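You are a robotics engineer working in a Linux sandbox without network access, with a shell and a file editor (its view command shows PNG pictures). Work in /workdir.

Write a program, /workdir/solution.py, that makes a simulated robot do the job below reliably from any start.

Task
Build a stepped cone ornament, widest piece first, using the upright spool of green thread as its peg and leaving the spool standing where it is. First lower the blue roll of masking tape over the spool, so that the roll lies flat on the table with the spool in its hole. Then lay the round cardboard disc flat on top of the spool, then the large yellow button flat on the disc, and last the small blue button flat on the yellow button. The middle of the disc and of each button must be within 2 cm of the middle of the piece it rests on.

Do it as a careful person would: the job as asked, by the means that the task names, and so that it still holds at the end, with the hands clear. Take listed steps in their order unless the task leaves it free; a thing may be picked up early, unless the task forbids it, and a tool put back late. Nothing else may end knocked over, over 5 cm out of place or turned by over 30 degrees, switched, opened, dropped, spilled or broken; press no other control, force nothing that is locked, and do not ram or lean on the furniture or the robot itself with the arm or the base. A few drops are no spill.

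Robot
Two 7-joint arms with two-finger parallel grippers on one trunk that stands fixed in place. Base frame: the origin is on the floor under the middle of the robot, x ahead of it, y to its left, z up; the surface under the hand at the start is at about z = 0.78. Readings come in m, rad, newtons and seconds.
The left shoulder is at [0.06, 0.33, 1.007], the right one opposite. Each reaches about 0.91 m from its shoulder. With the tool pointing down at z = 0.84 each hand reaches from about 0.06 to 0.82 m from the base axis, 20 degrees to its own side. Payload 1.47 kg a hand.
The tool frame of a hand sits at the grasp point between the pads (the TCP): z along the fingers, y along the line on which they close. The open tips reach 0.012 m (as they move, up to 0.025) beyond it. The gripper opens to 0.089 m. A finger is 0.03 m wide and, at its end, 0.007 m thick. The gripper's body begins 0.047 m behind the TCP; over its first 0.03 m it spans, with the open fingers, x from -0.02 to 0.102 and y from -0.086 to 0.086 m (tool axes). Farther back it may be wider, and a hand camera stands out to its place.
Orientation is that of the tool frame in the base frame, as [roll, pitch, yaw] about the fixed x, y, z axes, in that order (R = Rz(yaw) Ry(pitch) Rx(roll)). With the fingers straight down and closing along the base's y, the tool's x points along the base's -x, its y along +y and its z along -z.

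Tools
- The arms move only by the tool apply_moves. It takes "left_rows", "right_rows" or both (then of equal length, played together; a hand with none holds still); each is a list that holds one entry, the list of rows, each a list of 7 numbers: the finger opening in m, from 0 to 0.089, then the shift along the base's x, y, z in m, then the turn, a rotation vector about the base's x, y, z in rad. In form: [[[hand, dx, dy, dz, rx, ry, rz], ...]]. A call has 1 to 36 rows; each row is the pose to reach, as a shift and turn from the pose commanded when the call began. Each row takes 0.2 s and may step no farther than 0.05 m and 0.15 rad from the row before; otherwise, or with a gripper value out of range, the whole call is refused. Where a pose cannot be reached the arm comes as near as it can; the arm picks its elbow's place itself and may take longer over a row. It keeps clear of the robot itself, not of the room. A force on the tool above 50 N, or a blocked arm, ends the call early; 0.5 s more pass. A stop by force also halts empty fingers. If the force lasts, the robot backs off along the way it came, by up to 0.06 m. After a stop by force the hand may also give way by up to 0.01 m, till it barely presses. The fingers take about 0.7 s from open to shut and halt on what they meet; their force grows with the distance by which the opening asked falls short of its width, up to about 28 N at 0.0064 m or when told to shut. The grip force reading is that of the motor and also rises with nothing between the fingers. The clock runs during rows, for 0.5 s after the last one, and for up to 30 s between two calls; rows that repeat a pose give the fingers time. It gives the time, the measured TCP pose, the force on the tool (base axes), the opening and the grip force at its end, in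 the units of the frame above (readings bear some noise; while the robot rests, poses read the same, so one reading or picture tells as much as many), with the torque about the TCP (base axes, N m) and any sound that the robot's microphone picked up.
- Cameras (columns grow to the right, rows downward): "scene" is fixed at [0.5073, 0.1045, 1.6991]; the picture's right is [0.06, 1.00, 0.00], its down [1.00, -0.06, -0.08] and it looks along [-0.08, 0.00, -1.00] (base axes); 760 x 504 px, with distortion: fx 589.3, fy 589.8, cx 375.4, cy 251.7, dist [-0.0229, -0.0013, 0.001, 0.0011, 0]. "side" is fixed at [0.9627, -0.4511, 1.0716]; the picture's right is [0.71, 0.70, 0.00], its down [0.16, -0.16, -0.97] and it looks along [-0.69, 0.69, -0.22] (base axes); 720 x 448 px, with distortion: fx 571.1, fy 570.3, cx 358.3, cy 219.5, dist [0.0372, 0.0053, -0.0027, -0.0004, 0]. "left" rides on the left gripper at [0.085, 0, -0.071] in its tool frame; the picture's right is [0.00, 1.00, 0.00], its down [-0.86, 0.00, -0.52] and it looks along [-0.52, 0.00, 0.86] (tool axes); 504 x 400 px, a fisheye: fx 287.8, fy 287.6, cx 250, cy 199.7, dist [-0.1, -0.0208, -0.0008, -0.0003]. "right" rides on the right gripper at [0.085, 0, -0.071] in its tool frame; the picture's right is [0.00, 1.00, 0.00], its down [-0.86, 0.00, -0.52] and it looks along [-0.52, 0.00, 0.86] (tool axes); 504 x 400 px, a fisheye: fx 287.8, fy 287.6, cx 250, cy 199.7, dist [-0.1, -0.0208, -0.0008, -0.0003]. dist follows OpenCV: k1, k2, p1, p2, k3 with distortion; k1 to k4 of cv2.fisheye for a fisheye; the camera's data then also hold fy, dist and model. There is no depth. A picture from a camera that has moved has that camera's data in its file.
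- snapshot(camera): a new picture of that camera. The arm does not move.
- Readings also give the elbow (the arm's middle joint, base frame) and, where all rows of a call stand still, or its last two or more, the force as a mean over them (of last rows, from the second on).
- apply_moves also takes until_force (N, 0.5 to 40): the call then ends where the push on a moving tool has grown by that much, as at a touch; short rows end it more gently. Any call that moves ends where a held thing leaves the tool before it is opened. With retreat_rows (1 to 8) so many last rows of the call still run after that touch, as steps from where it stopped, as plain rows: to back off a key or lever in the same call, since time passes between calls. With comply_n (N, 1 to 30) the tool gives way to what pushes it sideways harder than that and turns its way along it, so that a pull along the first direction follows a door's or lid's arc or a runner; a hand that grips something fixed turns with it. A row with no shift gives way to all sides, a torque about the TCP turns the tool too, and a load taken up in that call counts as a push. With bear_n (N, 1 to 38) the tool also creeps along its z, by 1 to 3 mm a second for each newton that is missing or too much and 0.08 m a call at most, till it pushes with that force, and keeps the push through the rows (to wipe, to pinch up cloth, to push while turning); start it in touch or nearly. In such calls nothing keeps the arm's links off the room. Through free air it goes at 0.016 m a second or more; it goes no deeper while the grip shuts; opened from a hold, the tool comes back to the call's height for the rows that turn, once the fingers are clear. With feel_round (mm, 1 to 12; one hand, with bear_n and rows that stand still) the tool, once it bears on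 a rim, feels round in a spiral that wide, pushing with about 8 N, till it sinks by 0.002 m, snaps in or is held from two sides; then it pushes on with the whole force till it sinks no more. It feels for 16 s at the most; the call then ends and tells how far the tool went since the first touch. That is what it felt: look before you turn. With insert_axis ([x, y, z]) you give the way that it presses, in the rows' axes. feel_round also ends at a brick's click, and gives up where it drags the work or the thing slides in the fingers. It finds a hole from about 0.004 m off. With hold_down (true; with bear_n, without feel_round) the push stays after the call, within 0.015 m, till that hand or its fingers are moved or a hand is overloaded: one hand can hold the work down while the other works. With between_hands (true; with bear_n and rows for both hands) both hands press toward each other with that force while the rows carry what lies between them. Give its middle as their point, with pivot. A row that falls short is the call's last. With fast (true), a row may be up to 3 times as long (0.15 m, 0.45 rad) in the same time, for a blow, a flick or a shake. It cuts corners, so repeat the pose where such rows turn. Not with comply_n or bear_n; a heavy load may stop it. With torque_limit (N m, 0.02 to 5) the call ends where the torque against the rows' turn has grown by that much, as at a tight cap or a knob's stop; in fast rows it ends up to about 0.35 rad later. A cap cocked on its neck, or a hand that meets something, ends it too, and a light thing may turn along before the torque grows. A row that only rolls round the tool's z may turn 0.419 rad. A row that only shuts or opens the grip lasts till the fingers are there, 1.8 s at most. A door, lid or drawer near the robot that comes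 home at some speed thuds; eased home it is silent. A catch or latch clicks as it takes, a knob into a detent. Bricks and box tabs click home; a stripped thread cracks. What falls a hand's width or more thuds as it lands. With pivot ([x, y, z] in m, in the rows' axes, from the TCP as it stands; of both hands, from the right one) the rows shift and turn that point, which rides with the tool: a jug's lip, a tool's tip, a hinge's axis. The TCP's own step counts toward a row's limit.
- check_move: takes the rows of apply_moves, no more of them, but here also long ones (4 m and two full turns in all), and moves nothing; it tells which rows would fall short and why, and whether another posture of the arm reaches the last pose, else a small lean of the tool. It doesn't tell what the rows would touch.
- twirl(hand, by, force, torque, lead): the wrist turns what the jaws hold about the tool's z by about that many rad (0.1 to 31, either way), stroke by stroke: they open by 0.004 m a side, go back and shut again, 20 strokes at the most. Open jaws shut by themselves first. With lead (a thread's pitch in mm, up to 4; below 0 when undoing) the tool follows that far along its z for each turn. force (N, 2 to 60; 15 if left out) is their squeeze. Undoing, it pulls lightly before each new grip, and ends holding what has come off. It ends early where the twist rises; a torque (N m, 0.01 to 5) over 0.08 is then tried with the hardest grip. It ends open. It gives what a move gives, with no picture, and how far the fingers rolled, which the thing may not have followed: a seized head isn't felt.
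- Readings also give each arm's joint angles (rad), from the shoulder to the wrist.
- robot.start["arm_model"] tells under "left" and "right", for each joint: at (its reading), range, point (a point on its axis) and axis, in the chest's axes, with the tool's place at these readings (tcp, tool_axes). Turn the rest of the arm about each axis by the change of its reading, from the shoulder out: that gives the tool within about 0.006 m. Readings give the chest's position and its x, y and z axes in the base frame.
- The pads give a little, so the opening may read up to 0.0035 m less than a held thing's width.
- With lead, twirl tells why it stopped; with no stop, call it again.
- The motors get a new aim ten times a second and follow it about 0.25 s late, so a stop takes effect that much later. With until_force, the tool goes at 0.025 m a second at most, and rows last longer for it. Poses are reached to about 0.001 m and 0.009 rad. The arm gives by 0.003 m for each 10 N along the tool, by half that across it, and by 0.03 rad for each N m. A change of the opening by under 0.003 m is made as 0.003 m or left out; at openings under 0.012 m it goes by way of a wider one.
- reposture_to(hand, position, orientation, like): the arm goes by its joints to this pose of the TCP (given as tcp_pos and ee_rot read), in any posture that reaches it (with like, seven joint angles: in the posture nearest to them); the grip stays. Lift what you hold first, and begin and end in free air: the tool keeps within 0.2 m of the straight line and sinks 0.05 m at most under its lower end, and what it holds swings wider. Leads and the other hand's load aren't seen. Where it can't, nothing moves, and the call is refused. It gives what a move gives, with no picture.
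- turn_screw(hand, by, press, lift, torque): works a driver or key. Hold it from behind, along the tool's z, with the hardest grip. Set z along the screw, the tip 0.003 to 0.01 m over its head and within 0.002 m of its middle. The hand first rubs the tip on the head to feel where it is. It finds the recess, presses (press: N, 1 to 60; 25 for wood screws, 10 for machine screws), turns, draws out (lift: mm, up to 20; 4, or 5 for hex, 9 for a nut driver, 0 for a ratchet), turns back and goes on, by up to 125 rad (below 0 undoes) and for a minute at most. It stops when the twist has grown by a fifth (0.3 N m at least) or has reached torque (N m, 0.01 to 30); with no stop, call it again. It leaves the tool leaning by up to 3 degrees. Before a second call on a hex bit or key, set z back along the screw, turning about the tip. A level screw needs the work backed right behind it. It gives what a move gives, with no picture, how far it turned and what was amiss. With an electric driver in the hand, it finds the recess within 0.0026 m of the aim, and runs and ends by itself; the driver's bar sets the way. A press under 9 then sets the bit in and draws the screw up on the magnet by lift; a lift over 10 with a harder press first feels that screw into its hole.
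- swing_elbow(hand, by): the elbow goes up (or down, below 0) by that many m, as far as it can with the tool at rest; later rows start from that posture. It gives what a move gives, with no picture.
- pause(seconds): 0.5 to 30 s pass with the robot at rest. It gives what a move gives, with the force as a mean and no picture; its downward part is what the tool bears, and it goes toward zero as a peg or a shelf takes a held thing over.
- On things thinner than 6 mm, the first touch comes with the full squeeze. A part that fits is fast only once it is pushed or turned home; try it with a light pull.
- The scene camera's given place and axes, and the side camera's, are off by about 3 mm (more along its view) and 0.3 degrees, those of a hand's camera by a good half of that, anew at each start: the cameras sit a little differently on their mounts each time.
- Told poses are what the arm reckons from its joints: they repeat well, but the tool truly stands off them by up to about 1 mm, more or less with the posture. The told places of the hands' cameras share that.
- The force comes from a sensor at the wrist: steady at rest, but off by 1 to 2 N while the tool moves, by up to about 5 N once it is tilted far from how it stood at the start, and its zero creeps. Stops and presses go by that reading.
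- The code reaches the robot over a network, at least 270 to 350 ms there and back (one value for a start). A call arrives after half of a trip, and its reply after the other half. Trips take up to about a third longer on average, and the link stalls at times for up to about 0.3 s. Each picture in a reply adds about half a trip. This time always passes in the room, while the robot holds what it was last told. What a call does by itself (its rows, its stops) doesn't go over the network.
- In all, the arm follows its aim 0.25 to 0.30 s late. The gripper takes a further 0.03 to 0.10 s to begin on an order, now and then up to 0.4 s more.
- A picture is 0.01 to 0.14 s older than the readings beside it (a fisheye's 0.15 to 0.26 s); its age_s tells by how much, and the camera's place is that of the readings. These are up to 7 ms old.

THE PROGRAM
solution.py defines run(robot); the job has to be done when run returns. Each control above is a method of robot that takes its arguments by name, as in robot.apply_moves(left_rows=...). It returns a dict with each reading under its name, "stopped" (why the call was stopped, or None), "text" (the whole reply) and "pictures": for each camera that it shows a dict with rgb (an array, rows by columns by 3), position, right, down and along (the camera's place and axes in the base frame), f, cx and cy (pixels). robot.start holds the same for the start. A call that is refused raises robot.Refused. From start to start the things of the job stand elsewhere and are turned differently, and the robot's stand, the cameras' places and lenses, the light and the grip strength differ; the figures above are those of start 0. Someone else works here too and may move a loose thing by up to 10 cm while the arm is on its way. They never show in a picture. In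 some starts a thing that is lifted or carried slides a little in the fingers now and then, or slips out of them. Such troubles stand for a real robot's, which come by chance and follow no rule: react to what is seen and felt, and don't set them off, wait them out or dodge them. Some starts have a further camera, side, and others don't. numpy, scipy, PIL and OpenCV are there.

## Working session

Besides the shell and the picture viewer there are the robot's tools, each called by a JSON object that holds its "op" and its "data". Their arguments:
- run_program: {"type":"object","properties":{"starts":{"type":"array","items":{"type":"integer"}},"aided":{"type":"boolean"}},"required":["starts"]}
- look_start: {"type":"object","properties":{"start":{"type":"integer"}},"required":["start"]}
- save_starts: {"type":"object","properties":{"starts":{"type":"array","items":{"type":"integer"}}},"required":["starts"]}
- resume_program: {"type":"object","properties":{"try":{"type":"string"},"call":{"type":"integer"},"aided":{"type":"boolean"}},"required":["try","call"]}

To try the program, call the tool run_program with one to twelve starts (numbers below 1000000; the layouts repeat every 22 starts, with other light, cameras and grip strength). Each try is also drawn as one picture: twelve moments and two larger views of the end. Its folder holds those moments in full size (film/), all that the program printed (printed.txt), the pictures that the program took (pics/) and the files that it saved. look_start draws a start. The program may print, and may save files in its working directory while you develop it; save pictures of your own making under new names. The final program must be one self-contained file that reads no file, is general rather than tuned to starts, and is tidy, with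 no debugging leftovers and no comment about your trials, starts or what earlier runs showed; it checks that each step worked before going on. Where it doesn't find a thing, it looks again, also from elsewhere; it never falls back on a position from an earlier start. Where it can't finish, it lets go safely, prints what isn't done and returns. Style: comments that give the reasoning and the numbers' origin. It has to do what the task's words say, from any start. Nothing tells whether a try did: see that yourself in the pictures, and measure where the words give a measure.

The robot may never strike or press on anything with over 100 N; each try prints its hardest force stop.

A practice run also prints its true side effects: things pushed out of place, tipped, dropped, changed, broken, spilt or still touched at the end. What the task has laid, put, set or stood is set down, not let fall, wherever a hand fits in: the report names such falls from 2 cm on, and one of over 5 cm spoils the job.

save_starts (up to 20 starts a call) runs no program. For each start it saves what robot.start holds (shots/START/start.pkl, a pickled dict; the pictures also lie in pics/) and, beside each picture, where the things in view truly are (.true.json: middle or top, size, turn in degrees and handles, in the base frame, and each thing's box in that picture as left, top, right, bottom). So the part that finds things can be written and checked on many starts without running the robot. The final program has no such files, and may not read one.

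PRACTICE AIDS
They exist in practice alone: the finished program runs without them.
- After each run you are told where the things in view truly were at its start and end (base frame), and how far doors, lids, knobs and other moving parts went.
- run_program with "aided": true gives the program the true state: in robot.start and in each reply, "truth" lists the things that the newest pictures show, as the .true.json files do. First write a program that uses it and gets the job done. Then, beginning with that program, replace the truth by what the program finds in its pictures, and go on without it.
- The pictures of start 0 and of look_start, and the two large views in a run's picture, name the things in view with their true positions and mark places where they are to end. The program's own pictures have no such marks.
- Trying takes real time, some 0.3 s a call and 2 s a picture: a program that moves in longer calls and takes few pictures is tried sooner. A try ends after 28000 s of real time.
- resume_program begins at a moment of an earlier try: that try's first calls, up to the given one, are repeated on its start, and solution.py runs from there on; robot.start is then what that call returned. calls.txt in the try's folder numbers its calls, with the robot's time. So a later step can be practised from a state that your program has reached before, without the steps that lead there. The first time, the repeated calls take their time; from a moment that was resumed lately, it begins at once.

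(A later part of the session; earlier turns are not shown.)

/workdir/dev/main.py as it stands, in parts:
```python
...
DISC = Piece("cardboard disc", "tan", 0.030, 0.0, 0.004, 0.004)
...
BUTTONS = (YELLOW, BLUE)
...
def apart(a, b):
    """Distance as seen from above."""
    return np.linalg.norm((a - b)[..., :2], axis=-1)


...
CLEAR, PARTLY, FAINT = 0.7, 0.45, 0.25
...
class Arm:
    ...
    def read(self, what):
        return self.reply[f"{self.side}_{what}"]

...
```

```bash
cd /workdir && wc -l dev/main.py && sed -n 1,330p dev/main.py
```

```text
1023 dev/main.py
"""Builds the stepped cone: the roll round the spool, then the disc and the two buttons on top.

The program keeps a record of where each piece was last seen and always does the next thing that
this record calls for. A piece counts as placed only once it has been seen in its place, so one
that slips, or that someone moves, is simply looked for and fetched again.

Lengths are in m and angles in rad, in the base frame unless said otherwise.
"""
from collections import namedtuple
from contextlib import suppress
from itertools import islice

import cv2
import numpy as np
from scipy.spatial.transform import Rotation

UP = np.array([0.0, 0.0, 1.0])
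TABLE_Z = 0.78  # as the task gives it; the fingertips feel for the exact height before each pinch

# The pieces' measured sizes. bore is the radius where the colour of the top face begins (the roll's
# card core, the spool's hole); wall is the upright part of the rim (a button's rim is rounded).
Piece = namedtuple("Piece", "name colour radius bore height wall")
SPOOL = Piece("spool", "white", 0.014, 0.003, 0.043, 0.043)
ROLL = Piece("roll of tape", "blue", 0.056, 0.0415, 0.025, 0.025)
DISC = Piece("cardboard disc", "tan", 0.030, 0.0, 0.004, 0.004)
YELLOW = Piece("yellow button", "yellow", 0.0104, 0.0, 0.004, 0.0015)
BLUE = Piece("blue button", "blue", 0.0104, 0.0, 0.004, 0.0015)
BUTTONS = (YELLOW, BLUE)
PIECES = (SPOOL, ROLL, DISC, *BUTTONS)
BASE = {ROLL: SPOOL, DISC: SPOOL, YELLOW: DISC, BLUE: YELLOW}  # in the task's order
ROLL_HOLE = 0.038

CARRY_Z = TABLE_Z + 0.065  # a carried piece's underside: 14 mm over the yellow button on the stack
LOOK_Z = TABLE_Z + 0.13    # the TCP when looking or travelling: the camera then covers about 0.3 m
# What the two arms can reach, roughly: middle and half sides.
AREA_MIDDLE, AREA_HALF = np.array([0.52, 0.0, TABLE_Z]), (0.36, 0.54)


class GiveUp(Exception):
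    """The job can't be finished."""


class Slipped(Exception):
    """The held piece has left the fingers."""


class Blocked(Exception):
    """An arm was stopped, or fell short, where it should have moved freely."""


def apart(a, b):
    """Distance as seen from above."""
    return np.linalg.norm((a - b)[..., :2], axis=-1)


def heading(yaw):
    return np.array([np.cos(yaw), np.sin(yaw), 0.0])


def at_height(point, z):
    return np.array([point[0], point[1], z])


# ------------------------------------------------------------------------------------------ seeing

# quality is the share of the outline that shows, times the share of the face that has the right
# colour; 0 marks a mere guess. CLEAR is more than a chance pattern gives. PARTLY, about half, suits a
# piece that is half hidden or far off. FAINT allows for glare, and serves only where little else could
# show: at the place where the piece has just been seen, or on a lone patch of its colour.
Sighting = namedtuple("Sighting", "quality centre normal")
CLEAR, PARTLY, FAINT = 0.7, 0.45, 0.25
NOTHING = Sighting(0.0, AREA_MIDDLE, UP)


def best_of(found):
    return max(found, key=lambda seen: seen.quality, default=NOTHING)


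def is_level(seen):
    return seen.normal[2] > np.cos(0.12)  # a few times the noise of a measured tilt


def is_on_edge(seen):
    return seen.normal[2] < np.cos(0.9)  # between a piece that leans on the roll and one that stands in it


def droop(piece, seen):
    """How far a tilt puts the piece's low edge under its middle."""
    return piece.radius * np.linalg.norm(seen.normal[:2])


def grid(middle, half, z, cell):
    """A level raster of points. Sampled in a picture, it gives a plan view at that height."""
    xs, ys = (m + cell * np.arange(-round(h / cell), round(h / cell) + 1)
              for m, h in zip(middle, np.broadcast_to(half, 2)))
    return np.stack(np.meshgrid(xs, ys, [z], indexing="ij"), -1)[:, :, 0]


class View:
    """A picture with its camera. Colours are given relative to the table's, which cancels the cast
    of the light and of the camera."""

    def __init__(self, picture, table_colour=None):
        self.lens = picture
        self.eye = np.array(picture["position"], float)
        self.axes = np.array([picture[key] for key in ("right", "down", "along")], float)
        # The blur quiets the grain, and the small lift keeps colour ratios finite in black parts.
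        self.image = cv2.GaussianBlur(picture["rgb"].astype(np.float32), (0, 0), 0.8) + 4
        if table_colour is None:
            # Most of what lies just ahead of the robot is bare table; the dark fingers are left out.
            samples = self.sample(grid((0.6, 0.0), (0.2, 0.3), TABLE_Z, 0.006)).reshape(-1, 3)
            samples = samples[samples[:, 1] > 80]
            table_colour = np.median(samples if len(samples) > 200 else self.image.reshape(-1, 3), 0)
        self.table_colour = table_colour
        # Cutting all channels where the first one saturates keeps overexposed white from turning blue.
        self.image = np.minimum(self.image / table_colour, 255 / table_colour.max())

    def pixel_size(self, point):
        return np.linalg.norm(point - self.eye) / self.lens["f"]

    def sample(self, points):
        """The colours at a 2-D array of points in the room (OpenCV's lens models); NaN if out of view."""
        x, y, z = np.moveaxis((points - self.eye) @ self.axes.T, -1, 0)
        k, off_axis = self.lens["dist"], np.hypot(x, y) + 1e-9
        angle = np.arctan2(off_axis, z)
        if self.lens["model"] == "fisheye":
            scale = angle * np.polyval([*k[::-1], 1], angle ** 2) / off_axis
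            a, b = x * scale, y * scale
        else:
            x, y = x / z, y / z
            r2 = x * x + y * y
            scale = 1 + r2 * (k[0] + r2 * (k[1] + r2 * k[4]))
            a = x * scale + 2 * k[2] * x * y + k[3] * (r2 + 2 * x * x)
            b = y * scale + 2 * k[3] * x * y + k[2] * (r2 + 2 * y * y)
        # Beyond 1.15 rad the fisheye's picture is black and the lens models fold back on themselves.
        column = np.where(angle < 1.15, self.lens["cx"] + self.lens["f"] * a, -9)
        row = self.lens["cy"] + self.lens["fy"] * b
        return cv2.remap(self.image, column.astype(np.float32), row.astype(np.float32),
                         cv2.INTER_LINEAR, borderValue=(np.nan,) * 3)


def has_colour(samples, colour):
    """Tests u = log(red/green) and v = log(blue/green), which shade hardly changes.

    Measured (u, v): blue (-0.37, 0.58), yellow (0.1, -1.1), card (0.17, -0.25), thread (-0.55, -0.5),
    the table's veins up to (0.06, -0.21). The limits lie near the table's side, as glare bleaches.
    """
    red, green, blue = np.moveaxis(np.log(samples), -1, 0)
    u, v = red - green, blue - green
    if colour == "blue":
        return (v - u > 0.28) & (v > 0.14) & (u < 0.03)
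    if colour == "yellow":
        return (v < np.where(green > 0.1, -0.25, -0.42)) & (u > 0.25 * v) & (u < -0.3 * v)
    if colour == "tan":
        return (u + 0.25 * v > 0.055) & (u < 0.5) & (v < -0.08) & (v > -0.7)
    if colour == "green":
        return (u < -0.18) & (v < -0.1)
    # White or grey, and not darker than deep shade: the spool's top and the bare table.
    return (u > -0.14) & (u + 0.25 * v < 0.07) & (abs(v) < 0.3) & (green > -1.2)


def spokes(normal):
    """60 directions round a rim that lies square to normal."""
    first = np.cross(normal, np.eye(3)[abs(normal[:2]).argmin()])
    first /= np.linalg.norm(first)
    angle = np.linspace(0, 2 * np.pi, 60, endpoint=False)[:, None]
    return np.cos(angle) * first + np.sin(angle) * np.cross(normal, first)


def leverage(view, points, outward, normal):
    """For edge points in a plane: how far each seems to move outward in it, per m that it truly moves."""
    ray = points - view.eye
    return outward - np.outer(np.sum(outward * ray, 1) / (ray @ normal), normal)


def edge_gaps(view, piece, centre, normal, size, span):
    """Looks for the strongest edge within span pixels of the expected outline, spoke by spoke.

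    Returns the gaps in pixels, how they depend on (size, x, y, z, three turns), which are real, and
    where the piece's colour goes on beyond the outline.
    """
    normal = np.copysign(1, normal @ (view.eye - centre)) * normal  # of the face that the camera sees
    outward = spokes(normal)
    top = centre + normal * piece.wall / 2
    radius = np.full(len(outward), piece.radius)
    # Where the wall faces the camera the outline is the lower rim. The spool's white top stands out
    # against its own thread, so its upper rim is used all round.
    lower = (outward @ (view.eye - top) > piece.radius) & (piece is not SPOOL)
    if piece is ROLL:  # where the tape meets the core there is a second circle
        radius = np.r_[radius, np.full(len(outward), piece.bore)]
        lower = np.r_[lower, np.zeros(len(outward), bool)]
        outward = np.vstack([outward, outward])
    rim = top + size * radius[:, None] * outward - np.outer(lower, normal * piece.wall)
    across = np.cross(rim - view.eye, np.cross(normal, outward))  # square to the outline as it is seen
    across /= np.linalg.norm(across, axis=1, keepdims=True)
    rim += (piece.height - piece.wall) / 2 * (across - outward)  # a rounded rim looks alike from all sides
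    pixel = view.pixel_size(top)
    steps = np.arange(-span - 1, span + 1.1, 0.5)
    line = view.sample(rim[:, None] + pixel * steps[:, None] * across[:, None])
    beyond = has_colour(line[:, -1], piece.colour)
    # Colour differences weigh more than brightness, so that a rim beats its own shadow.
    line = line @ np.array([[4, -4, 0], [0, -2.5, 2.5], [0, 0.7, 0]]).T / line.mean((1, 2), keepdims=True)
    change = np.nan_to_num(np.linalg.norm(line[:, 4:] - line[:, :-4], axis=2))
    # An edge is a peak of the change that stands above the grain.
    peak = change[:, 1:-1] * (change[:, 1:-1] >= np.maximum(np.maximum(change[:, :-2], change[:, 2:]), 0.15))
    slope = np.column_stack([radius * np.sum(across * outward, 1), across, np.cross(rim - centre, across)]) / pixel
    return steps[3 + peak.argmax(1)], slope, peak.any(1), beyond


def fit(views, piece, centre, normal=UP, free=False, spans=(6, 4, 3)):
    """Pulls the piece's outline onto the edges in the pictures and rates the result.

    Height and tilt stay as given unless free, which takes two views. The size may vary: a size that
    comes out wrong tells that the piece is nearer or farther than assumed.
    """
    count, size = 7 if free else 3, 1.0
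    stiffness = np.array([1e3, 1e4, 1e4, 1e4, 10, 10, 10])[:count]  # 1 / (3 %, 1 cm, 0.3 rad) squared
    for span in spans:
        edges = [edge_gaps(view, piece, centre, normal, size, span) for view in views]
        gap, slope, real, beyond = map(np.concatenate, zip(*edges))
        step, a = np.zeros(7), slope[:, :count]
        for tolerance in (span, span / 2, 1.5, 1.5, 1.5):  # edges of other things lose their weight
            weight = real / (1 + ((gap - slope @ step) / tolerance) ** 2) ** 2
            wanted = a.T @ (gap * weight)
            wanted[0] += stiffness[0] * (1 - size)
            step[:count] = np.linalg.solve(a.T @ (a * weight[:, None]) + np.diag(stiffness), wanted)
        size, centre = size + step[0], centre + step[1:4]
        normal = Rotation.from_rotvec(step[4:]).apply(normal)
    pixels = piece.radius / views[-1].pixel_size(centre)
    outline = np.mean(real & (abs(gap - slope @ step) < 0.8 + 0.01 * pixels))
    if free and piece in BUTTONS and beyond.mean() > 0.04:
        outline *= FAINT / CLEAR  # it may well be a part of a larger thing of that colour, like the roll
    # Allowed for: 2 % in the piece's size, 3 mm in its distance and 0.3 px in the edges.
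    allowed = 0.02 + 0.003 / np.linalg.norm(centre - views[-1].eye)
    misfit = max(0, (abs(size - 1) - allowed) * pixels - 0.3)
    # Of seven rings on the top face the best two count: glare or a smaller piece may hide the others.
    radii = np.linspace(piece.bore, piece.radius, 12)[4:11, None, None]
    face = centre + normal * piece.wall / 2 + radii * spokes(normal)
    fill = np.mean([np.sort(has_colour(view.sample(face), piece.colour).mean(1))[-2:] for view in views])
    return Sighting(outline * fill / (1 + misfit ** 2), centre, np.copysign(1, normal[2]) * normal)


def ring_mean(plan, inner, outer, cell):
    """The mean of a plan view over a ring around each of its points."""
    n = int(np.ceil(outer / cell))
    radius = cell * np.hypot(*np.mgrid[-n:n + 1, -n:n + 1])
    ring = ((radius >= inner) & (radius <= outer)).astype(np.float32)
    return cv2.filter2D(plan.astype(np.float32), -1, ring / ring.sum(), borderType=cv2.BORDER_REPLICATE)


def candidates(views, piece, foot, middle, half):
    """Likely centres within half of middle, the best first, for a piece whose underside is at foot."""
    cell = 0.001 if piece is SPOOL else 0.002
    points = grid(middle, np.add(half, piece.radius), foot + piece.height, cell)
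    if piece is SPOOL:  # a dark hole in an even white face
        white = np.nan_to_num(views[0].sample(points).min(2))
        face = ring_mean(white, 0.0065, 0.0105, cell)
        rough = np.sqrt(abs(ring_mean(white ** 2, 0.0065, 0.0105, cell) - face ** 2))
        score = (face - ring_mean(white, 0, 0.0015, cell) - 3 * rough) / (face + 0.1)
    else:  # the right colour on the top face, and little of it just beside
        mask = np.mean([has_colour(view.sample(points), piece.colour) for view in views], 0)
        score = ring_mean(mask, piece.bore, piece.radius, cell)
        score -= 0.5 * ring_mean(mask, piece.radius + 0.002, piece.radius + 0.008, cell)
        if piece is ROLL:
            score -= ring_mean(mask, piece.bore - 0.008, piece.bore - 0.001, cell)
    for _ in range(60):
        i, j = np.unravel_index(score.argmax(), score.shape)
        if score[i, j] < 0.12:  # a low bar, since fit does the real sifting
            return
        yield points[i, j] - UP * piece.height / 2
        cv2.circle(score, (int(j), int(i)), 6, -1.0, -1)


def spool_sighting(view, centre):
    """Rates a supposed spool. Its white rim may fade into the table, so the thread counts for more."""
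    seen = fit([view], SPOOL, centre, spans=(3,))  # a wider search would stray to the spool's foot
    ray = view.eye - centre
    toward = heading(np.arctan2(ray[1], ray[0]))
    # Halfway up, the side is hidden by neither the top nor the roll: green across, but not beside.
    across = np.array([[-0.006, -0.003, 0.003, 0.006], [-0.023, -0.02, 0.02, 0.023]])[..., None]
    green = has_colour(view.sample(centre + 0.011 * toward + across * np.cross(UP, toward)), "green").mean(1)
    # The quarter of the rim that has thread behind it always shows.
    quality = green[0] * (1 - green[1]) * np.interp(seen.quality, [0, 0.25, 1], [0, 0.8, 1])
    if ray @ toward < 0.36 * ray[2]:  # within 20 degrees of its axis the top may hide the thread
        quality = max(quality, seen.quality)
    return seen._replace(quality=quality)


def level_sightings(view, piece, foot, middle, half):
    """Where the piece may be lying level with its underside at foot."""
    centres = candidates([view], piece, foot, middle, half)
    if piece is SPOOL:  # any dark speck on white is a candidate, so all of them are tried
        return [spool_sighting(view, centre) for centre in centres]
    return [fit([view], piece, centre) for centre in islice(centres, 6)]


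def upright_starts(views, piece, middle, spool):
    """Centres and normals with which the piece may be standing on its edge."""
    z = TABLE_Z + piece.radius
    if piece is DISC and apart(spool, middle) < 0.08:  # in the roll it only fits close beside the spool
        yield from ((at_height(spool + 0.018 * way, z), way) for way in spokes(UP)[::3])
    if piece in BUTTONS:  # from above it is a streak of its colour, one diameter long
        points = grid(middle, 0.08, z, 0.001)
        for view in views:
            mask = has_colour(view.sample(points), piece.colour).astype(np.uint8)
            for streak in cv2.findContours(mask, cv2.RETR_LIST, cv2.CHAIN_APPROX_NONE)[0]:
                (j, i), radius = cv2.minEnclosingCircle(streak)
                if abs(0.001 * radius - piece.radius) < 0.003:
                    yield from ((points[round(i), round(j)], way) for way in spokes(UP)[:30:3])


def leaning_sighting(views, piece, middle, spool):
    """The piece at any height and tilt, from several views: for one that has come down askew."""
    # The fits start level, at 35 degrees (from the spool down to the roll) and at 70 (down in the hole).
    tilts = [UP, *(0.82 * UP + 0.57 * spokes(UP)[::10]), *(0.34 * UP + 0.94 * spokes(UP)[::5])]
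    found = [fit(views, piece, *start, free=True) for start in upright_starts(views, piece, middle, spool)]
    for foot in TABLE_Z + np.arange(0, 0.05, 0.01):
        for centre in islice(candidates(views, piece, foot, middle, 0.08), 2):
            found += [fit(views, piece, centre, tilt, free=True, spans=(10, 6, 4, 3)) for tilt in tilts]
    seen = best_of(found)
    if is_on_edge(seen):  # its hidden lower part leaves the height open, so it is taken to be on the table
        return seen._replace(centre=at_height(seen.centre, TABLE_Z + droop(piece, seen)))
    return seen


# ------------------------------------------------------------------------------------------ moving

# yaw is where the hand's camera side faces, unwrapped; lean tips the fingers from the vertical that
# way, which extends the reach and keeps both fingertips at one height.
Pose = namedtuple("Pose", "pos yaw lean")
```

```bash
cd /workdir && sed -n 330,700p dev/main.py
```

```text
Pose = namedtuple("Pose", "pos yaw lean")
WIDE = 0.089
PAD = 0.015  # half a finger's width


def tool_axes(yaw, lean):
    return Rotation.from_euler("xyz", [np.pi, -lean, yaw])


def raised(pose, by):
    return pose._replace(pos=pose.pos + by * UP)


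def tip_reach(opening):
    """How far the tips stand beyond the TCP: an arc through the task's 12 mm (open) and 25 mm."""
    return np.sqrt(0.055 ** 2 - ((opening - 0.017) / 2) ** 2) - 0.0297


def tip_drop(opening, lean):
    """How far the tips' lowest corner is under the TCP."""
    return tip_reach(opening) * np.cos(lean) + PAD * np.sin(lean)


class Arm:
    """Turns absolute poses into rows, which count from the pose last commanded."""

    def __init__(self, robot, side):
        self.robot, self.side, self.reply = robot, side, robot.start
        self.sign = 1 if side == "left" else -1
        self.shoulder = np.array([0.06, 0.33 * self.sign, 1.007])
        self.opening = WIDE
        self.held_width = None
        self.mount_errors = []
        self.sync()

    def read(self, what):
        return self.reply[f"{self.side}_{what}"]

    def sync(self):
        """Takes the measured pose as the commanded one, as the robot does when it is stopped."""
        pos = np.array(self.read("tcp_pos"))
        _, pitch, yaw = self.read("ee_rot")
        # Of yaws a full turn apart take the one that the last joint shows, so as to turn off its stops.
        rough = self.azimuth(pos) + self.sign * self.read("joint angles")[6]
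        self.pose = Pose(pos, yaw + 2 * np.pi * np.round((rough - yaw) / (2 * np.pi)), -pitch)
        self.axes = Rotation.from_euler("xyz", self.read("ee_rot"))

    def azimuth(self, point):
        return np.arctan2(point[1] - self.shoulder[1], point[0] - self.shoulder[0])

    def reaches(self, pose):
        """By the arm model the wrist is 0.247 behind the TCP and 0.076 off its axis, and gets 0.645
        from the shoulder. 11 mm of that are kept for corrections."""
        along = heading(pose.yaw) * np.sin(pose.lean) - UP * np.cos(pose.lean)
        wrist = pose.pos - 0.247 * along - self.shoulder
        axial = wrist @ along
        return np.hypot(axial, np.linalg.norm(wrist - axial * along) - 0.076) < 0.634

    def drawn_in(self, pose):
        while not self.reaches(pose):
            pose = pose._replace(pos=pose.pos - 0.005 * heading(self.azimuth(pose.pos)))
        return pose

    def move(self, *poses, opening=None, step=0.04, until_force=None):
        """Goes straight from pose to pose. Returns True if until_force ended it at a touch.

        step is the length of a row, which takes 0.2 s; the robot allows 0.05 m and 0.15 rad.
        """
        if opening is not None:
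            self.opening = opening
        path, last = [], self.pose
        for pose in poses:
            turn = np.hypot(pose.yaw - last.yaw, pose.lean - last.lean)
            n = int(np.ceil(max(1, np.linalg.norm(pose.pos - last.pos) / step, turn / 0.135)))
            path += [Pose(*(a + (b - a) * k / n for a, b in zip(last, pose))) for k in range(1, n + 1)]
            last = pose
        # 22 rows of at most 0.135 rad stay under half a turn, where a rotation vector is unique.
        for first in range(0, len(path), 22):
            if self.play(path[first:first + 22], until_force):
                return True
        return False

    def play(self, path, until_force):
        rows = [np.r_[self.opening, pose.pos - self.pose.pos,
                      (tool_axes(pose.yaw, pose.lean) * self.axes.inv()).as_rotvec()].tolist()
                for pose in path]
        guard = {"until_force": until_force} if until_force else {}
        self.reply = self.robot.apply_moves(**{f"{self.side}_rows": [rows]}, **guard)
        self.pose, self.axes = path[-1], tool_axes(path[-1].yaw, path[-1].lean)
        stop = self.reply["stopped"] or ""
        touched = "as was asked" in stop
        if touched:  # guarded moves go straight down, so only the height has changed
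            self.pose = self.pose._replace(pos=at_height(self.pose.pos, self.read("tcp_pos")[2]))
        elif stop or "out of reach" in self.reply["text"]:
            self.sync()
        # The force reading dips when a piece only slides; the fingers close in when it is gone.
        if self.held_width and ("held thing" in stop or self.read("grip_width") < self.held_width - 0.004):
            self.held_width = None
            raise Slipped
        if not touched and np.linalg.norm(self.pose.pos - path[-1].pos) > 0.003:
            raise Blocked
        return touched

    def travel(self, pose, opening=WIDE):
        """Takes the empty hand up, across and down, well above the things on the table."""
        up, over = (self.drawn_in(raised(p, max(0, LOOK_Z - p.pos[2]))) for p in (self.pose, pose))
        self.move(up, over, pose, opening=opening)

    def park(self):
        """To the side: clear of the other arm and out of the fixed cameras' way."""
        rest = Pose(np.array([0.30, 0.48 * self.sign, 1.05]), 0.0, 0.0)
        if np.linalg.norm(self.pose.pos - rest.pos) > 0.01:
            self.travel(rest)

    def release(self):
        """Opens by 4 mm a side (the spool is close behind a finger in the roll) and lifts straight off."""
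        if self.opening < self.read("grip_width") + 0.003:
            self.held_width = None
            self.move(raised(self.pose, 0.0015))  # a tip that still pressed on the stack would drag it along
            self.move(self.pose, opening=min(WIDE, self.read("grip_width") + 0.008))
        if self.pose.pos[2] < LOOK_Z - 0.02:
            slow = [raised(self.pose, by) for by in (0.004, 0.008, 0.014)]
            self.move(*slow, self.drawn_in(raised(self.pose, max(0.02, LOOK_Z - 0.03 - self.pose.pos[2]))),
                      step=0.015)

    def let_go_safely(self):
        """Lowers whatever is held until it rests, then releases it."""
        if self.held_width:
            with suppress(Slipped, Blocked):
                self.move(raised(self.pose, TABLE_Z - self.pose.pos[2]), step=0.002, until_force=3)
        self.release()

    def calibrate(self, view):
        """Corrects the view's eye by where the camera really sits on the hand, up to 6 mm off.

        The open fingers are the target: two straight edges of each one's outline, as measured in
        the plane of the tips (tool x, y and the way out of the finger) for the nominal camera.
        """
        if self.read("grip_width") > WIDE - 0.001:
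            edges = [(x, 0.046, 0.0, -1.0) for x in (-0.008, -0.002, 0.004)]
            edges += [(x, 0.0637 - 0.75 * x, 0.6, 0.8) for x in (0.003, 0.0055, 0.008)]
            edges = np.vstack([edges, np.multiply(edges, (1, -1, 1, -1))])
            axes = Rotation.from_euler("xyz", self.read("ee_rot"))
            points = self.read("tcp_pos") + axes.apply(np.insert(edges[:, :2], 2, tip_reach(WIDE), 1))
            outward = axes.apply(np.insert(edges[:, 2:], 2, 0, 1))
            steps = np.linspace(-0.005, 0.005, 101)
            line = view.sample(points[:, None] + steps[:, None] * outward[:, None]).sum(2)
            rise = line[:, 10:] - line[:, :-10]
            gap = steps[5 + rise.argmax(1)]
            pull = leverage(view, points, outward, axes.apply(UP))
            error = np.linalg.lstsq(pull, -gap, rcond=None)[0]
            if abs(gap + pull @ error).max() < 0.0006:  # else the background has confused an edge
                self.mount_errors.append(axes.inv().apply(error))
        if self.mount_errors:
            view.eye = view.eye + self.axes.apply(np.median(self.mount_errors, 0))


# ---------------------------------------------------------------------------------------- gripping

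# The fingers' openings before the grip, on the piece, and as ordered. The roll is too wide for the
# hand and is taken by its wall. The others are pinched across: they are stiff enough for that, and
# an order 8 mm under the width gives the full squeeze and shows plainly when the piece is gone.
Jaws = namedtuple("Jaws", "before width order")
JAWS = {ROLL: Jaws(0.034, 0.020, 0.0), DISC: Jaws(0.070, 0.060, 0.052),
        YELLOW: Jaws(0.032, 0.022, 0.014), BLUE: Jaws(0.032, 0.022, 0.014)}
# ahead, left, up: where the TCP is from the middle of the piece's underside, along the hand's yaw.
Grip = namedtuple("Grip", "arm lean ahead left up")
Plan = namedtuple("Plan", "cost grip shift pick place")


def grips(arm, piece):
    """The ways to hold the piece, each with its cost and the piece's shift along the pads."""
    width = JAWS[piece].width
    for lean in np.radians(np.arange(0, 22, 3)):
        if piece is ROLL:
            # The tips go to 6 mm over the table, leaving 19 mm of wall between the pads. The flat pads
            # bear at radius 35 and 56 mm; 1 mm more keeps the inner finger farther from the spool.
            for left in (0.0465, -0.0465):
                yield 3 * lean, 0.0, Grip(arm, lean, -PAD * np.sin(lean), left, 0.006 + tip_drop(width, lean))
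            continue
        # A 4 mm rim is only caught with the tips brushing the surface, and a leaning pad gets that low
        # only near its rear corner. Other shifts let the pads keep off a neighbour.
        usual = min(0.010, 0.06 * lean)
        for shift in (usual, usual - 0.003, usual + 0.002) if lean else (0.0, 0.006, -0.006, 0.011, -0.011):
            ahead = shift * np.cos(lean) - (tip_reach(width) - 0.002) * np.sin(lean)
            yield (3 * lean + 20 * abs(shift - usual), shift,
                   Grip(arm, lean, ahead, 0.0, tip_drop(width, lean) - 0.0002))


def grip_pose(grip, spot, yaw):
    """The hand's pose when the middle of the held piece's underside is at spot."""
    offset = grip.ahead * heading(yaw) + grip.left * heading(yaw + np.pi / 2) + grip.up * UP
    return Pose(spot + offset, yaw, grip.lean)


def footprint(piece, pose):
    """Points of the patches that the two fingers sweep; a finger with its backing is 14 mm thick."""
    jaws = JAWS[piece]
    across = np.linspace(jaws.width / 2, jaws.before / 2 + 0.014, 3)
    along = np.linspace(-PAD, PAD, 3) + tip_reach(jaws.width) * np.sin(pose.lean)
    points = (along[:, None, None] * heading(pose.yaw)
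              + np.r_[across, -across][:, None] * heading(pose.yaw + np.pi / 2))
    return pose.pos + points.reshape(-1, 3)


# ----------------------------------------------------------------------------------------- the job

class Job:
    def __init__(self, robot):
        self.robot = robot
        self.arms = [Arm(robot, "left"), Arm(robot, "right")]
        self.table_colours = {}
        for camera, picture in robot.start["pictures"].items():
            view = View(picture)
            self.table_colours[camera] = view.table_colour
            for arm in self.arms:
                if arm.side == camera:
                    arm.calibrate(view)
        self.at = {}  # the record: a Sighting for each piece
        self.misses = {piece: [] for piece in BASE}  # plans that failed since the piece was last held
        self.room = None
        self.near_edge = np.inf  # the least x at which a piece has been seen lying on the table
        self.moves_left = 30  # four do the job; taking it all apart and rebuilding takes about ten

    # What the record says

    def is_sure(self, piece):
        return piece in self.at and self.at[piece].quality > 0

    def record(self, piece, seen):
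        self.at[piece] = seen
        self.near_edge = min(self.near_edge, seen.centre[0] - piece.radius)

    def doubt(self, piece):
        self.at[piece] = self.at[piece]._replace(quality=0.0)

    def foot(self, piece):
        return self.at[piece].centre[2] - piece.height / 2

    def top(self, piece):
        return self.at[piece].centre[2] + piece.height / 2

    def seat(self, piece):
        """Where the middle of the piece's underside belongs."""
        return at_height(self.at[BASE[piece]].centre, TABLE_Z if piece is ROLL else self.top(BASE[piece]))

    def is_placed(self, piece):
        if not (self.is_sure(piece) and self.is_sure(BASE[piece]) and is_level(self.at[piece])):
            return False
        if piece is ROLL:
            allowed = ROLL_HOLE - SPOOL.radius + 0.003  # the spool is anywhere in the hole
        elif piece is BLUE or any(BASE[other] is piece for other in self.lying_over(piece)):
            allowed = 0.015  # the task's 20 mm, less the error in measuring
        else:
            allowed = SPOOL.radius / 2  # the next piece will press on it, and only the spool bears that
        seat = self.seat(piece)
        return abs(self.foot(piece) - seat[2]) < 0.003 and apart(self.at[piece].centre, seat) < allowed

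    def not_done(self):
        """The pieces from the first one on that is not in its place."""
        pieces = list(BASE)
        while pieces and self.is_placed(pieces[0]):
            pieces.pop(0)
        return pieces

    def lying_over(self, piece):
        """The pieces that are above this one and overlap it, the highest first."""
        centre = self.at[piece].centre
        over = [other for other in self.at
                if other not in (piece, SPOOL) and self.foot(other) > centre[2]
                and apart(self.at[other].centre, centre) < other.radius + piece.radius - 0.002]
        return sorted(over, key=self.top, reverse=True)

    def is_riding(self, piece):
        """True for a button up on the disc, which a pinch there would tip off the spool."""
        return piece in BUTTONS and DISC in self.at and self.foot(piece) > TABLE_Z + SPOOL.height

    def gaps(self, piece, points, z):
        """The room between the points and each other piece that stands higher than z."""
        gaps = {}
        for other, seen in self.at.items():
            if other is not piece and self.top(other) > z + 0.002:
                distance = apart(points, seen.centre)
                gap = distance - other.radius
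                gaps[other] = np.maximum(gap, ROLL_HOLE - distance) if other is ROLL else gap
        return gaps

    def is_screened(self, piece, centre, eye):
        """True if a taller piece stands between a camera and this piece."""
        ray = centre + np.linspace(0, 0.5, 21)[:, None] * (eye - centre)
        return any(gap < 0.003 for point in ray for gap in self.gaps(piece, point, point[2]).values())

    def room_at(self, points):
        """The distance to the nearest thing that is no part of the job."""
        corner, cell, room = self.room
        index = np.clip(np.round((points - corner)[..., :2] / cell).astype(int), 0, np.subtract(room.shape, 1))
        return room[index[..., 0], index[..., 1]]

    # Looking

    def picture(self, camera):
        return View(self.robot.snapshot(camera=camera)["pictures"][camera], self.table_colours[camera])

    def hand_picture(self, arm):
        view = self.picture(arm.side)
        arm.calibrate(view)
        return view

    def use(self, arm):
        for other in self.arms:
            if other is not arm:
                other.park()

    def arm_for(self, point):
        """The arm that best reaches both the point and the spool, else the one nearer the point."""
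        spool = self.at[SPOOL].centre if SPOOL in self.at else point
        arm = min(self.arms, key=lambda a: max(apart(a.shoulder, point), apart(a.shoulder, spool)))
        if apart(arm.shoulder, point) < 0.78:  # its reach with the greatest lean
            return arm
        return min(self.arms, key=lambda a: apart(a.shoulder, point))

    def look_over(self, point, turn=0.0, z=LOOK_Z):
        arm = self.arm_for(point)
        self.use(arm)
        pose = Pose(at_height(point, z), arm.azimuth(point) + turn, 0.0)
        while not (arm.reaches(pose) or turn or pose.lean > 0.25):
            pose = pose._replace(lean=pose.lean + 0.05)
        with suppress(Blocked):  # a picture from a little short of there does as well
            arm.travel(arm.drawn_in(pose))
        return self.hand_picture(arm)

    def sight(self, view, piece, middle, half):
        """The best level sighting: on the table, or on one of the pieces that come before it."""
        found = level_sightings(view, piece, TABLE_Z, middle, half)
        for base in PIECES[:PIECES.index(piece)]:
            if piece is not ROLL and base in self.at:
                centre = self.at[base].centre
                hole = ROLL_HOLE - 0.4 * piece.radius if base is ROLL else 0.0  # farther in, it would tip
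                found += [seen for seen in level_sightings(view, piece, self.top(base), centre, base.radius)
                          if hole <= apart(seen.centre, centre) < base.radius]
        best = best_of(found)
        # Of sightings on one line of sight the highest is right: what it rests on would hide the others.
        ray = (best.centre - view.eye) / np.linalg.norm(best.centre - view.eye)
        alike = [seen for seen in found if seen.quality > 0.6 * best.quality
                 and np.linalg.norm(np.cross(seen.centre - best.centre, ray)) < 0.004]
        highest = max(alike, key=lambda seen: (round(seen.centre[2], 4), seen.quality), default=best)
        return highest._replace(quality=best.quality)

    def recheck(self, view, piece, least=FAINT):
        """Measures the piece anew where the record has it. False if it is not there."""
        known = self.at[piece]
        # Starting from the record also finds a tilted piece, and the blue button in front of the roll.
        found = [] if piece is SPOOL else [fit([view], piece, known.centre, known.normal)]
        if is_level(known):
            found += level_sightings(view, piece, self.foot(piece), known.centre, 0.008)
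        seen = best_of(seen for seen in found if apart(seen.centre, known.centre) < 0.008)
        if seen.quality > PARTLY and self.is_sure(piece):
            self.at[piece] = seen
        return seen.quality > least

    def note(self, view, middle):
        """Updates the record from a close view, far enough round middle to cover a shift of 10 cm."""
        unseen = []
        for piece in PIECES:
            seen = self.sight(view, piece, middle, 0.13)
            below = piece in self.at and apart(self.at[piece].centre, middle) < 0.06
            if seen.quality > CLEAR:
                # A slanting view is the less exact, so it counts only if it brings news.
                if below or not self.is_sure(piece) or apart(seen.centre, self.at[piece].centre) > 0.008:
                    self.record(piece, seen)
            elif below and piece is not SPOOL:  # a fallen piece may hide it; it is checked before use
```

```bash
cd /workdir && sed -n 700,1100p dev/main.py
```

```text
            elif below and piece is not SPOOL:  # a fallen piece may hide it; it is checked before use
                unseen.append(piece)
        for piece in unseen:
            hidden = any(other.radius >= piece.radius for other in self.lying_over(piece))
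            if not hidden and not self.recheck(view, piece, PARTLY):
                self.doubt(piece)

    def survey(self):
        """First guesses for the pieces, and a map of the free table, from the fixed overhead camera."""
        self.use(None)
        view = self.picture("scene")
        cell = 0.004
        points = grid(AREA_MIDDLE, np.add(AREA_HALF, 0.06), TABLE_Z, cell)
        taken = ~has_colour(view.sample(points), "white")
        for piece in PIECES:
            seen = best_of(level_sightings(view, piece, TABLE_Z, AREA_MIDDLE, AREA_HALF))
            if seen.quality > CLEAR:
                self.record(piece, seen._replace(quality=0.0))
                # The record follows the pieces, so they are left off the map; tall ones look wider.
                taken &= apart(points, seen.centre) > piece.radius + 0.006 + piece.height / 2
        taken = cv2.morphologyEx(taken.astype(np.uint8), cv2.MORPH_OPEN, np.ones((2, 2)))  # drop specks
        self.room = points[0, 0], cell, cell * cv2.distanceTransform(1 - taken, cv2.DIST_L2, 5)

    def wide_views(self):
        """Ever more pictures of the whole area: the fixed cameras, then the hands from high up."""
        self.use(None)
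        for camera in ("scene", "side"):
            if camera in self.table_colours:
                yield self.picture(camera)
        for x, y in ((0.6, 0.2), (0.35, 0.2), (0.6, -0.2), (0.35, -0.2)):
            yield self.look_over(np.array([x, y, TABLE_Z]), z=TABLE_Z + 0.25)

    def guesses(self, piece):
        if piece in self.at:
            yield self.at[piece].centre
        for view in self.wide_views():
            seen = self.sight(view, piece, AREA_MIDDLE, AREA_HALF)
            if seen.quality > PARTLY:
                yield seen.centre

    def examine(self, piece, guess):
        """Looks closely, from up to three sides, until the piece is seen clearly."""
        if piece in self.at:
            self.doubt(piece)
        # After two misses the piece may not be lying as level as a single view suggests.
        thorough = len(self.misses.get(piece, ())) >= 2
        views = []
        for turn in (0.0, 1.0, -1.0):
            views.append(self.look_over(guess, turn))
            self.note(views[-1], guess)
            if self.is_sure(piece) and not thorough:
                return True
        if piece is not SPOOL:
            seen = leaning_sighting(views, piece, guess, self.at[SPOOL].centre)
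            least = FAINT if piece in BUTTONS else PARTLY  # the spool may hide a button from two sides
            if seen.quality > (self.at[piece].quality if self.is_sure(piece) else least):
                self.at[piece] = seen
        return self.is_sure(piece)

    def find(self, piece):
        """Finds the piece anew with a hand's camera: where it was last, or failing that, anywhere."""
        tried = []
        for guess in self.guesses(piece):
            if all(apart(guess, other) > 0.03 for other in tried):
                if self.examine(piece, guess):
                    return True
                tried.append(guess)
        self.at.pop(piece, None)
        return False

    # Planning

    def best_pose(self, piece, grip, spot, yaws=None, avoid=()):
        """(cost, pose) for holding the piece at spot with the fingers as clear as can be, or None."""
        azimuth, options = grip.arm.azimuth(spot), []
        for yaw in azimuth + np.radians(np.arange(-90, 91, 15)) if yaws is None else yaws:
            pose = grip_pose(grip, spot, yaw)
            if grip.arm.reaches(raised(pose, CARRY_Z - spot[2])):
                points = footprint(piece, pose)
                # 12 mm from the pieces is ample. The map is up to 12 mm off, so it gets 25 mm.
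                cost = sum(100 * max(0, 0.012 - gap.min()) for gap in self.gaps(piece, points, spot[2]).values())
                cost += 30 * max(0, 0.025 - self.room_at(points).min()) + 0.15 * abs(yaw - azimuth)
                options.append((cost + 0.15 * sum(abs(yaw - other) < 0.4 for other in avoid), pose))
        return min(options, key=lambda option: option[0], default=None)

    def plan(self, piece, goal):
        """The best arm and grip that serve both where the piece is and at goal; None if there is none.

        The costs only rank the choices: room for the fingers counts most, then an upright hand, then
        a straight wrist and a way that has not just failed.
        """
        seen, misses, plans = self.at[piece], self.misses[piece], []
        for arm in self.arms:
            source, yaws = at_height(seen.centre, self.foot(piece)), None
            if not is_level(seen):  # close along its one level diameter, a little under the middle
                # A disc that stands in the roll has its middle just above the roll's top.
                source[2] = max(TABLE_Z + is_on_edge(seen) * (piece.radius - 0.005), source[2] - 0.003)
                turn = np.arctan2(seen.normal[1], seen.normal[0]) - arm.azimuth(source)
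                yaws = [arm.azimuth(source) + (turn + np.pi / 2) % np.pi - np.pi / 2]
            for cost, shift, grip in grips(arm, piece):
                pick = self.best_pose(piece, grip, source, yaws, [miss.pick.yaw for miss in misses])
                place = pick and self.best_pose(piece, grip, goal)
                if place:
                    cost += pick[0] + place[0] + 0.1 * sum(miss.shift == shift for miss in misses)
                    cost += 0.1 * (arm is not self.arm_for(source))
                    # The roll had best trail the hand, for it is to reach the spool hand first.
                    cost += 0.1 * (grip.left * (source - goal) @ heading(place[1].yaw + np.pi / 2) > 0)
                    plans.append(Plan(cost, grip, shift, pick[1], place[1]))
        return min(plans, key=lambda plan: plan.cost, default=None)

    def hindrance(self, piece, plan):
        """A piece that has to go before this one can be taken: one on top, or under the fingers.

        Buttons on the stack come down on the disc, and are taken off it once it lies on the table.
        """
        if self.is_riding(piece):
            return DISC
        over = [other for other in self.lying_over(piece) if not self.is_riding(other)]
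        if over:
            return over[0]
        gaps = self.gaps(piece, footprint(piece, plan.pick), plan.pick.pos[2] - plan.grip.up)
        near = sorted((other for other in gaps if other is not SPOOL and gaps[other].min() < 0.012),
                      key=lambda other: gaps[other].min())
        return near[0] if near and min(gap.min() for gap in gaps.values()) < 0 else None

    def free_spot(self, piece, arm):
        """A bare place near the piece, off the stack, that this arm and the spool's arm both reach."""
        points = grid(AREA_MIDDLE, (0.22, 0.4), TABLE_Z, 0.01).reshape(-1, 3)
        spool = self.at[SPOOL].centre
        # The floor can look like the table, so the table is trusted only as far as pieces have lain on it.
        room = np.min([self.room_at(points), points[:, 0] - self.near_edge, apart(points, spool) - ROLL.radius,
                       *self.gaps(piece, points, TABLE_Z).values()], 0)
        cost = apart(points, self.at[piece].centre) + 20 * np.maximum(0, piece.radius + 0.045 - room)
        for reacher in (arm, self.arm_for(spool)):  # an upright hand gets 0.70 from its shoulder
            cost += 50 * np.maximum(0, apart(points, reacher.shoulder) - 0.68)
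        return points[cost.argmin()]

    # Handling

    def pick(self, piece, plan):
        """Grips the piece. False if it is no longer there or the fingers did not get it."""
        arm, pose, jaws, known = plan.grip.arm, plan.pick, JAWS[piece], self.at[piece]
        self.use(arm)
        # With the spool in the roll, 2 mm less a side share the room evenly between spool and wall.
        opening = jaws.before - 0.004 * (piece is ROLL and self.is_placed(ROLL))
        arm.travel(raised(pose, CARRY_Z + plan.grip.up - pose.pos[2]), opening=opening)
        hover = raised(pose, piece.height + 0.012 + droop(piece, known))
        if hover.pos[2] < arm.pose.pos[2] and arm.move(hover, step=0.005, until_force=4):
            return False
        view = self.hand_picture(arm)
        if not (self.recheck(view, piece) or self.is_screened(piece, known.centre, view.eye)):
            return False
        pose = pose._replace(pos=pose.pos + at_height(self.at[piece].centre - known.centre, 0))
        arm.move(pose._replace(pos=at_height(pose.pos, arm.pose.pos[2])))
        if piece is ROLL:
            if arm.move(pose, step=0.004, until_force=4):
                return False
        else:
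            # Feel for the surface. The tips advance as they close, so they meet it under the grip pose.
            # Above the roll a touch would tip the disc, so there the known height has to do.
            touch = raised(pose, tip_drop(jaws.before, pose.lean) - tip_drop(jaws.width, pose.lean))
            depth = 0.003 if self.foot(piece) < TABLE_Z + ROLL.height + 0.005 else -0.0005
            arm.move(raised(touch, 0.006), step=0.005, until_force=4)
            touched = arm.move(raised(touch, -depth), step=0.001, until_force=2)
            higher = arm.pose.pos[2] - touch.pos[2] if touched else 0.0005
            if higher > 0.003:  # the tips stand on a piece
                return False
            arm.move(raised(pose, higher))
        arm.move(arm.pose, opening=jaws.order)
        if abs(arm.read("grip_width") - jaws.width) > 0.004:  # more than the pads' give of 3.5 mm
            return False
        arm.held_width = arm.read("grip_width")
        return True

    def lower(self, piece, grip, pose, hang):
        """Lowers the piece from just above pose. True if it came to rest on something about there."""
        arm = grip.arm
        near = raised(pose, 0.008 + hang)
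        if arm.pose.pos[2] > near.pos[2] + 0.001:
            arm.move(near, step=0.005, until_force=3)
        # 2 N is just above the sensor's error in motion; more presses a sagging or tilted piece level.
        force = 5 if piece is ROLL or hang > 0.003 else 2
        touched = arm.move(raised(pose, -0.004), step=0.001, until_force=force)
        return touched and arm.pose.pos[2] < pose.pos[2] + 0.012 + hang

    def lay_on_stack(self, piece, plan):
        """Stops beside the stack to check the base, then sets the piece on it. False if that fails."""
        grip, base, goal = plan.grip, BASE[piece], self.seat(piece)
        arm, yaw = grip.arm, plan.place.yaw
        # The roll comes hand first, since it may sag on its far side; the others from where they are.
        side = -np.sign(grip.left) or np.copysign(1, (arm.pose.pos - goal) @ heading(yaw + np.pi / 2))
        distance = ROLL.radius + min(piece.radius, DISC.radius) + 0.01
        # From 120 degrees off the yaw, neither the fingers nor the piece hide the base. Glare depends
        # on the angle, so a second one is tried before the base is taken to have been moved.
        for angle in np.radians([120, 90]):
            beside = at_height(goal + distance * heading(yaw + side * angle), CARRY_Z)
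            self.carry(grip, arm.drawn_in(grip_pose(grip, beside, yaw)))
            if self.recheck(self.hand_picture(arm), base):
                pose = grip_pose(grip, self.seat(piece), yaw)
                arm.move(raised(pose, CARRY_Z - TABLE_Z if piece is ROLL else 0.008), step=0.025)
                if self.lower(piece, grip, pose, 0.0):
                    return True
                break
        self.doubt(base)
        return False

    def carry(self, grip, pose):
        """Lifts the piece straight up, gently at first, to the height of pose and takes it there."""
        arm = grip.arm
        rise = pose.pos[2] - arm.pose.pos[2]
        up = arm.drawn_in(raised(arm.pose, rise))
        arm.move(*[raised(arm.pose, by) for by in (0.004, 0.012) if by < rise], up, up, pose, step=0.03)

    def lay_on_table(self, piece, grip, spot, hang):
        if hang > 0.97 * piece.radius:  # within 11 degrees of upright a button would stay on its edge
            grip = grip._replace(lean=grip.lean + 0.4)
        option = self.best_pose(piece, grip, spot)
        if option is None:
            return False
        self.carry(grip, grip.arm.drawn_in(raised(option[1], CARRY_Z - TABLE_Z + hang)))
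        return self.lower(piece, grip, option[1], hang)

    def transfer(self, piece, plan, spot=None):
        """Takes the piece to its place in the stack, or to spot on the table. True if it was set down.

        If the stack turns out not to be as recorded, the piece goes to a free spot instead.
        """
        self.moves_left -= 1
        if self.moves_left < 0:
            raise GiveUp(f"the {piece.name} would not stay in the hand or in its place")
        grip, arm, done = plan.grip, plan.grip.arm, False
        hang = droop(piece, self.at[piece])
        self.misses[piece].append(plan)
        try:
            if self.pick(piece, plan):
                self.misses[piece].clear()
                done = self.lay_on_stack(piece, plan) if spot is None else self.lay_on_table(piece, grip, spot, hang)
                done = done or self.lay_on_table(piece, grip, self.free_spot(piece, arm), hang)
        except Slipped:
            print(f"The {piece.name} slipped out of the fingers.")
        except Blocked:
            print(f"The {arm.side} arm was held up.")
        if self.misses[piece]:
            self.doubt(piece)
        else:  # wherever it has got to, it is to be looked for under the hand
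            under = arm.pose.pos - grip_pose(grip, np.zeros(3), arm.pose.yaw).pos
            self.at[piece] = Sighting(0.0, at_height(under, (under[2] if done else TABLE_Z) + piece.height / 2), UP)
        if done:
            arm.release()
        else:
            arm.let_go_safely()
        return done

    def put_aside(self, piece, waiting=()):
        """Lays a piece that has just been found level on a free spot, after whatever hinders that."""
        done = False
        while not done:
            spot = self.free_spot(piece, self.arm_for(self.at[piece].centre))
            plan = self.plan(piece, spot)
            if plan is None:
                raise GiveUp(f"the {piece.name} is out of reach")
            other = self.hindrance(piece, plan)
            if other is None or other in waiting:
                done = self.transfer(piece, plan, spot)
            elif self.find(other):
                self.put_aside(other, (*waiting, piece))
            if not self.find(piece):
                return

    def advance(self, piece):
        """Does the next thing toward getting a piece that has just been found into its place."""
        seat = self.seat(piece)
        later = [other for other in PIECES[PIECES.index(piece) + 1:] if other in self.at]
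        in_the_way = [other for other in later if self.top(other) > seat[2] + 0.001
                      and apart(self.at[other].centre, seat) < piece.radius + other.radius + 0.01]
        in_the_way += [other for other in self.lying_over(piece) if other in later]
        plan = self.plan(piece, seat) if is_level(self.at[piece]) else None
        if in_the_way:
            if self.find(in_the_way[0]):
                self.put_aside(in_the_way[0])
        elif plan is None or self.hindrance(piece, plan):
            self.put_aside(piece)  # from there it lies level and free, for the spool's arm
        else:
            self.transfer(piece, plan)

    def build(self):
        self.survey()
        opened_for = None
        for _ in range(100):  # moves_left ends it sooner, unless looks alone go round in a circle
            if not self.is_sure(SPOOL) and not self.find(SPOOL):
                raise GiveUp("the spool can't be found standing upright")
            if not self.not_done():
                return
            piece = self.not_done()[0]
            found = self.find(piece)
            if self.not_done()[:1] != [piece]:
                continue  # the look has shown that it is in place, or that an earlier piece is not
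            if found:
                if piece is opened_for:
                    opened_for = None
                self.advance(piece)
            elif piece in BUTTONS and piece is not opened_for and self.find(ROLL):
                opened_for = piece  # the one place that no camera sees is in the roll, under the disc
                self.put_aside(ROLL)
                self.examine(piece, self.at[SPOOL].centre)
            else:
                raise GiveUp(f"the {piece.name} can't be found")
        raise GiveUp("the stack doesn't stay as it is built")


def run(robot):
    job = Job(robot)
    try:
        job.build()
        print("The ornament is built.")
    except (GiveUp, Blocked, robot.Refused) as trouble:
        print(f"Stopped, as {str(trouble) or 'an arm is held up'}.",
              "Not in place:", ", ".join(piece.name for piece in job.not_done()))
    for arm in job.arms:
        try:
            arm.let_go_safely()
            arm.park()
        except (Blocked, robot.Refused):
            print(f"The {arm.side} arm could not be parked.")
```

```bash
cd /workdir && python3 - <<'EOF'
p='dev/main.py'
s=open(p).read()
s=s.replace("""    if free and piece in BUTTONS and beyond.mean() > 0.04:
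        outline *= FAINT / CLEAR  # it may well be a part of a larger thing of that colour, like the roll
""","""    # If its colour goes on past the outline at more than a stray spoke or two in 60, the supposed button
    # may well be a part of a larger thing, like the roll.
    if free and piece in BUTTONS and beyond.mean() > 0.04:
        outline *= FAINT / CLEAR
""")
s=s.replace("""    if piece is DISC and apart(spool, middle) < 0.08:  # in the roll it only fits close beside the spool
        yield from""","""    if piece is DISC and apart(spool, middle) < 0.08:
        # In the roll it only fits close beside the spool: the spool's radius and its own thickness away.
        yield from""")
open(p,'w').write(s)
EOF
python3 -m pyflakes dev/main.py; awk '{ if (length($0) > m) m = length($0) } END { print m }' dev/main.py; grep -niE "trial|start [0-9]|earlier run|debug|todo" dev/main.py; cp dev/main.py solution.py; python3 -c "import ast;ast.parse(open('solution.py').read())"; ls tries 2>/dev/null | tail -3; ls
```

```text
117
dev
pics
runs
shots
solution.py
start0
python3.13: No module named pyflakes
```

```bash
cd /workdir && python3 - <<'EOF'
import ast,re
src=open('solution.py').read()
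t=ast.parse(src)
names=set()
for n in ast.walk(t):
    if isinstance(n,(ast.FunctionDef,ast.ClassDef)): names.add(n.name)
    if isinstance(n,ast.Name) and isinstance(n.ctx,ast.Store): names.add(n.id)
    if isinstance(n,ast.Attribute) and isinstance(n.ctx,ast.Store): names.add(n.attr)
    if isinstance(n,ast.arg): names.add(n.arg)
    if isinstance(n,(ast.Import,ast.ImportFrom)):
        for a in n.names: names.add(a.asname or a.name)
for x in sorted(names):
    if len(re.findall(r'\b'+re.escape(x)+r'\b',src))<2: print('once:',x)
EOF
grep -n "open(" solution.py; ls runs | tail -5
```

```text
once: run
045_start14
046_start10
047_start0
048_start9
049_start14
```

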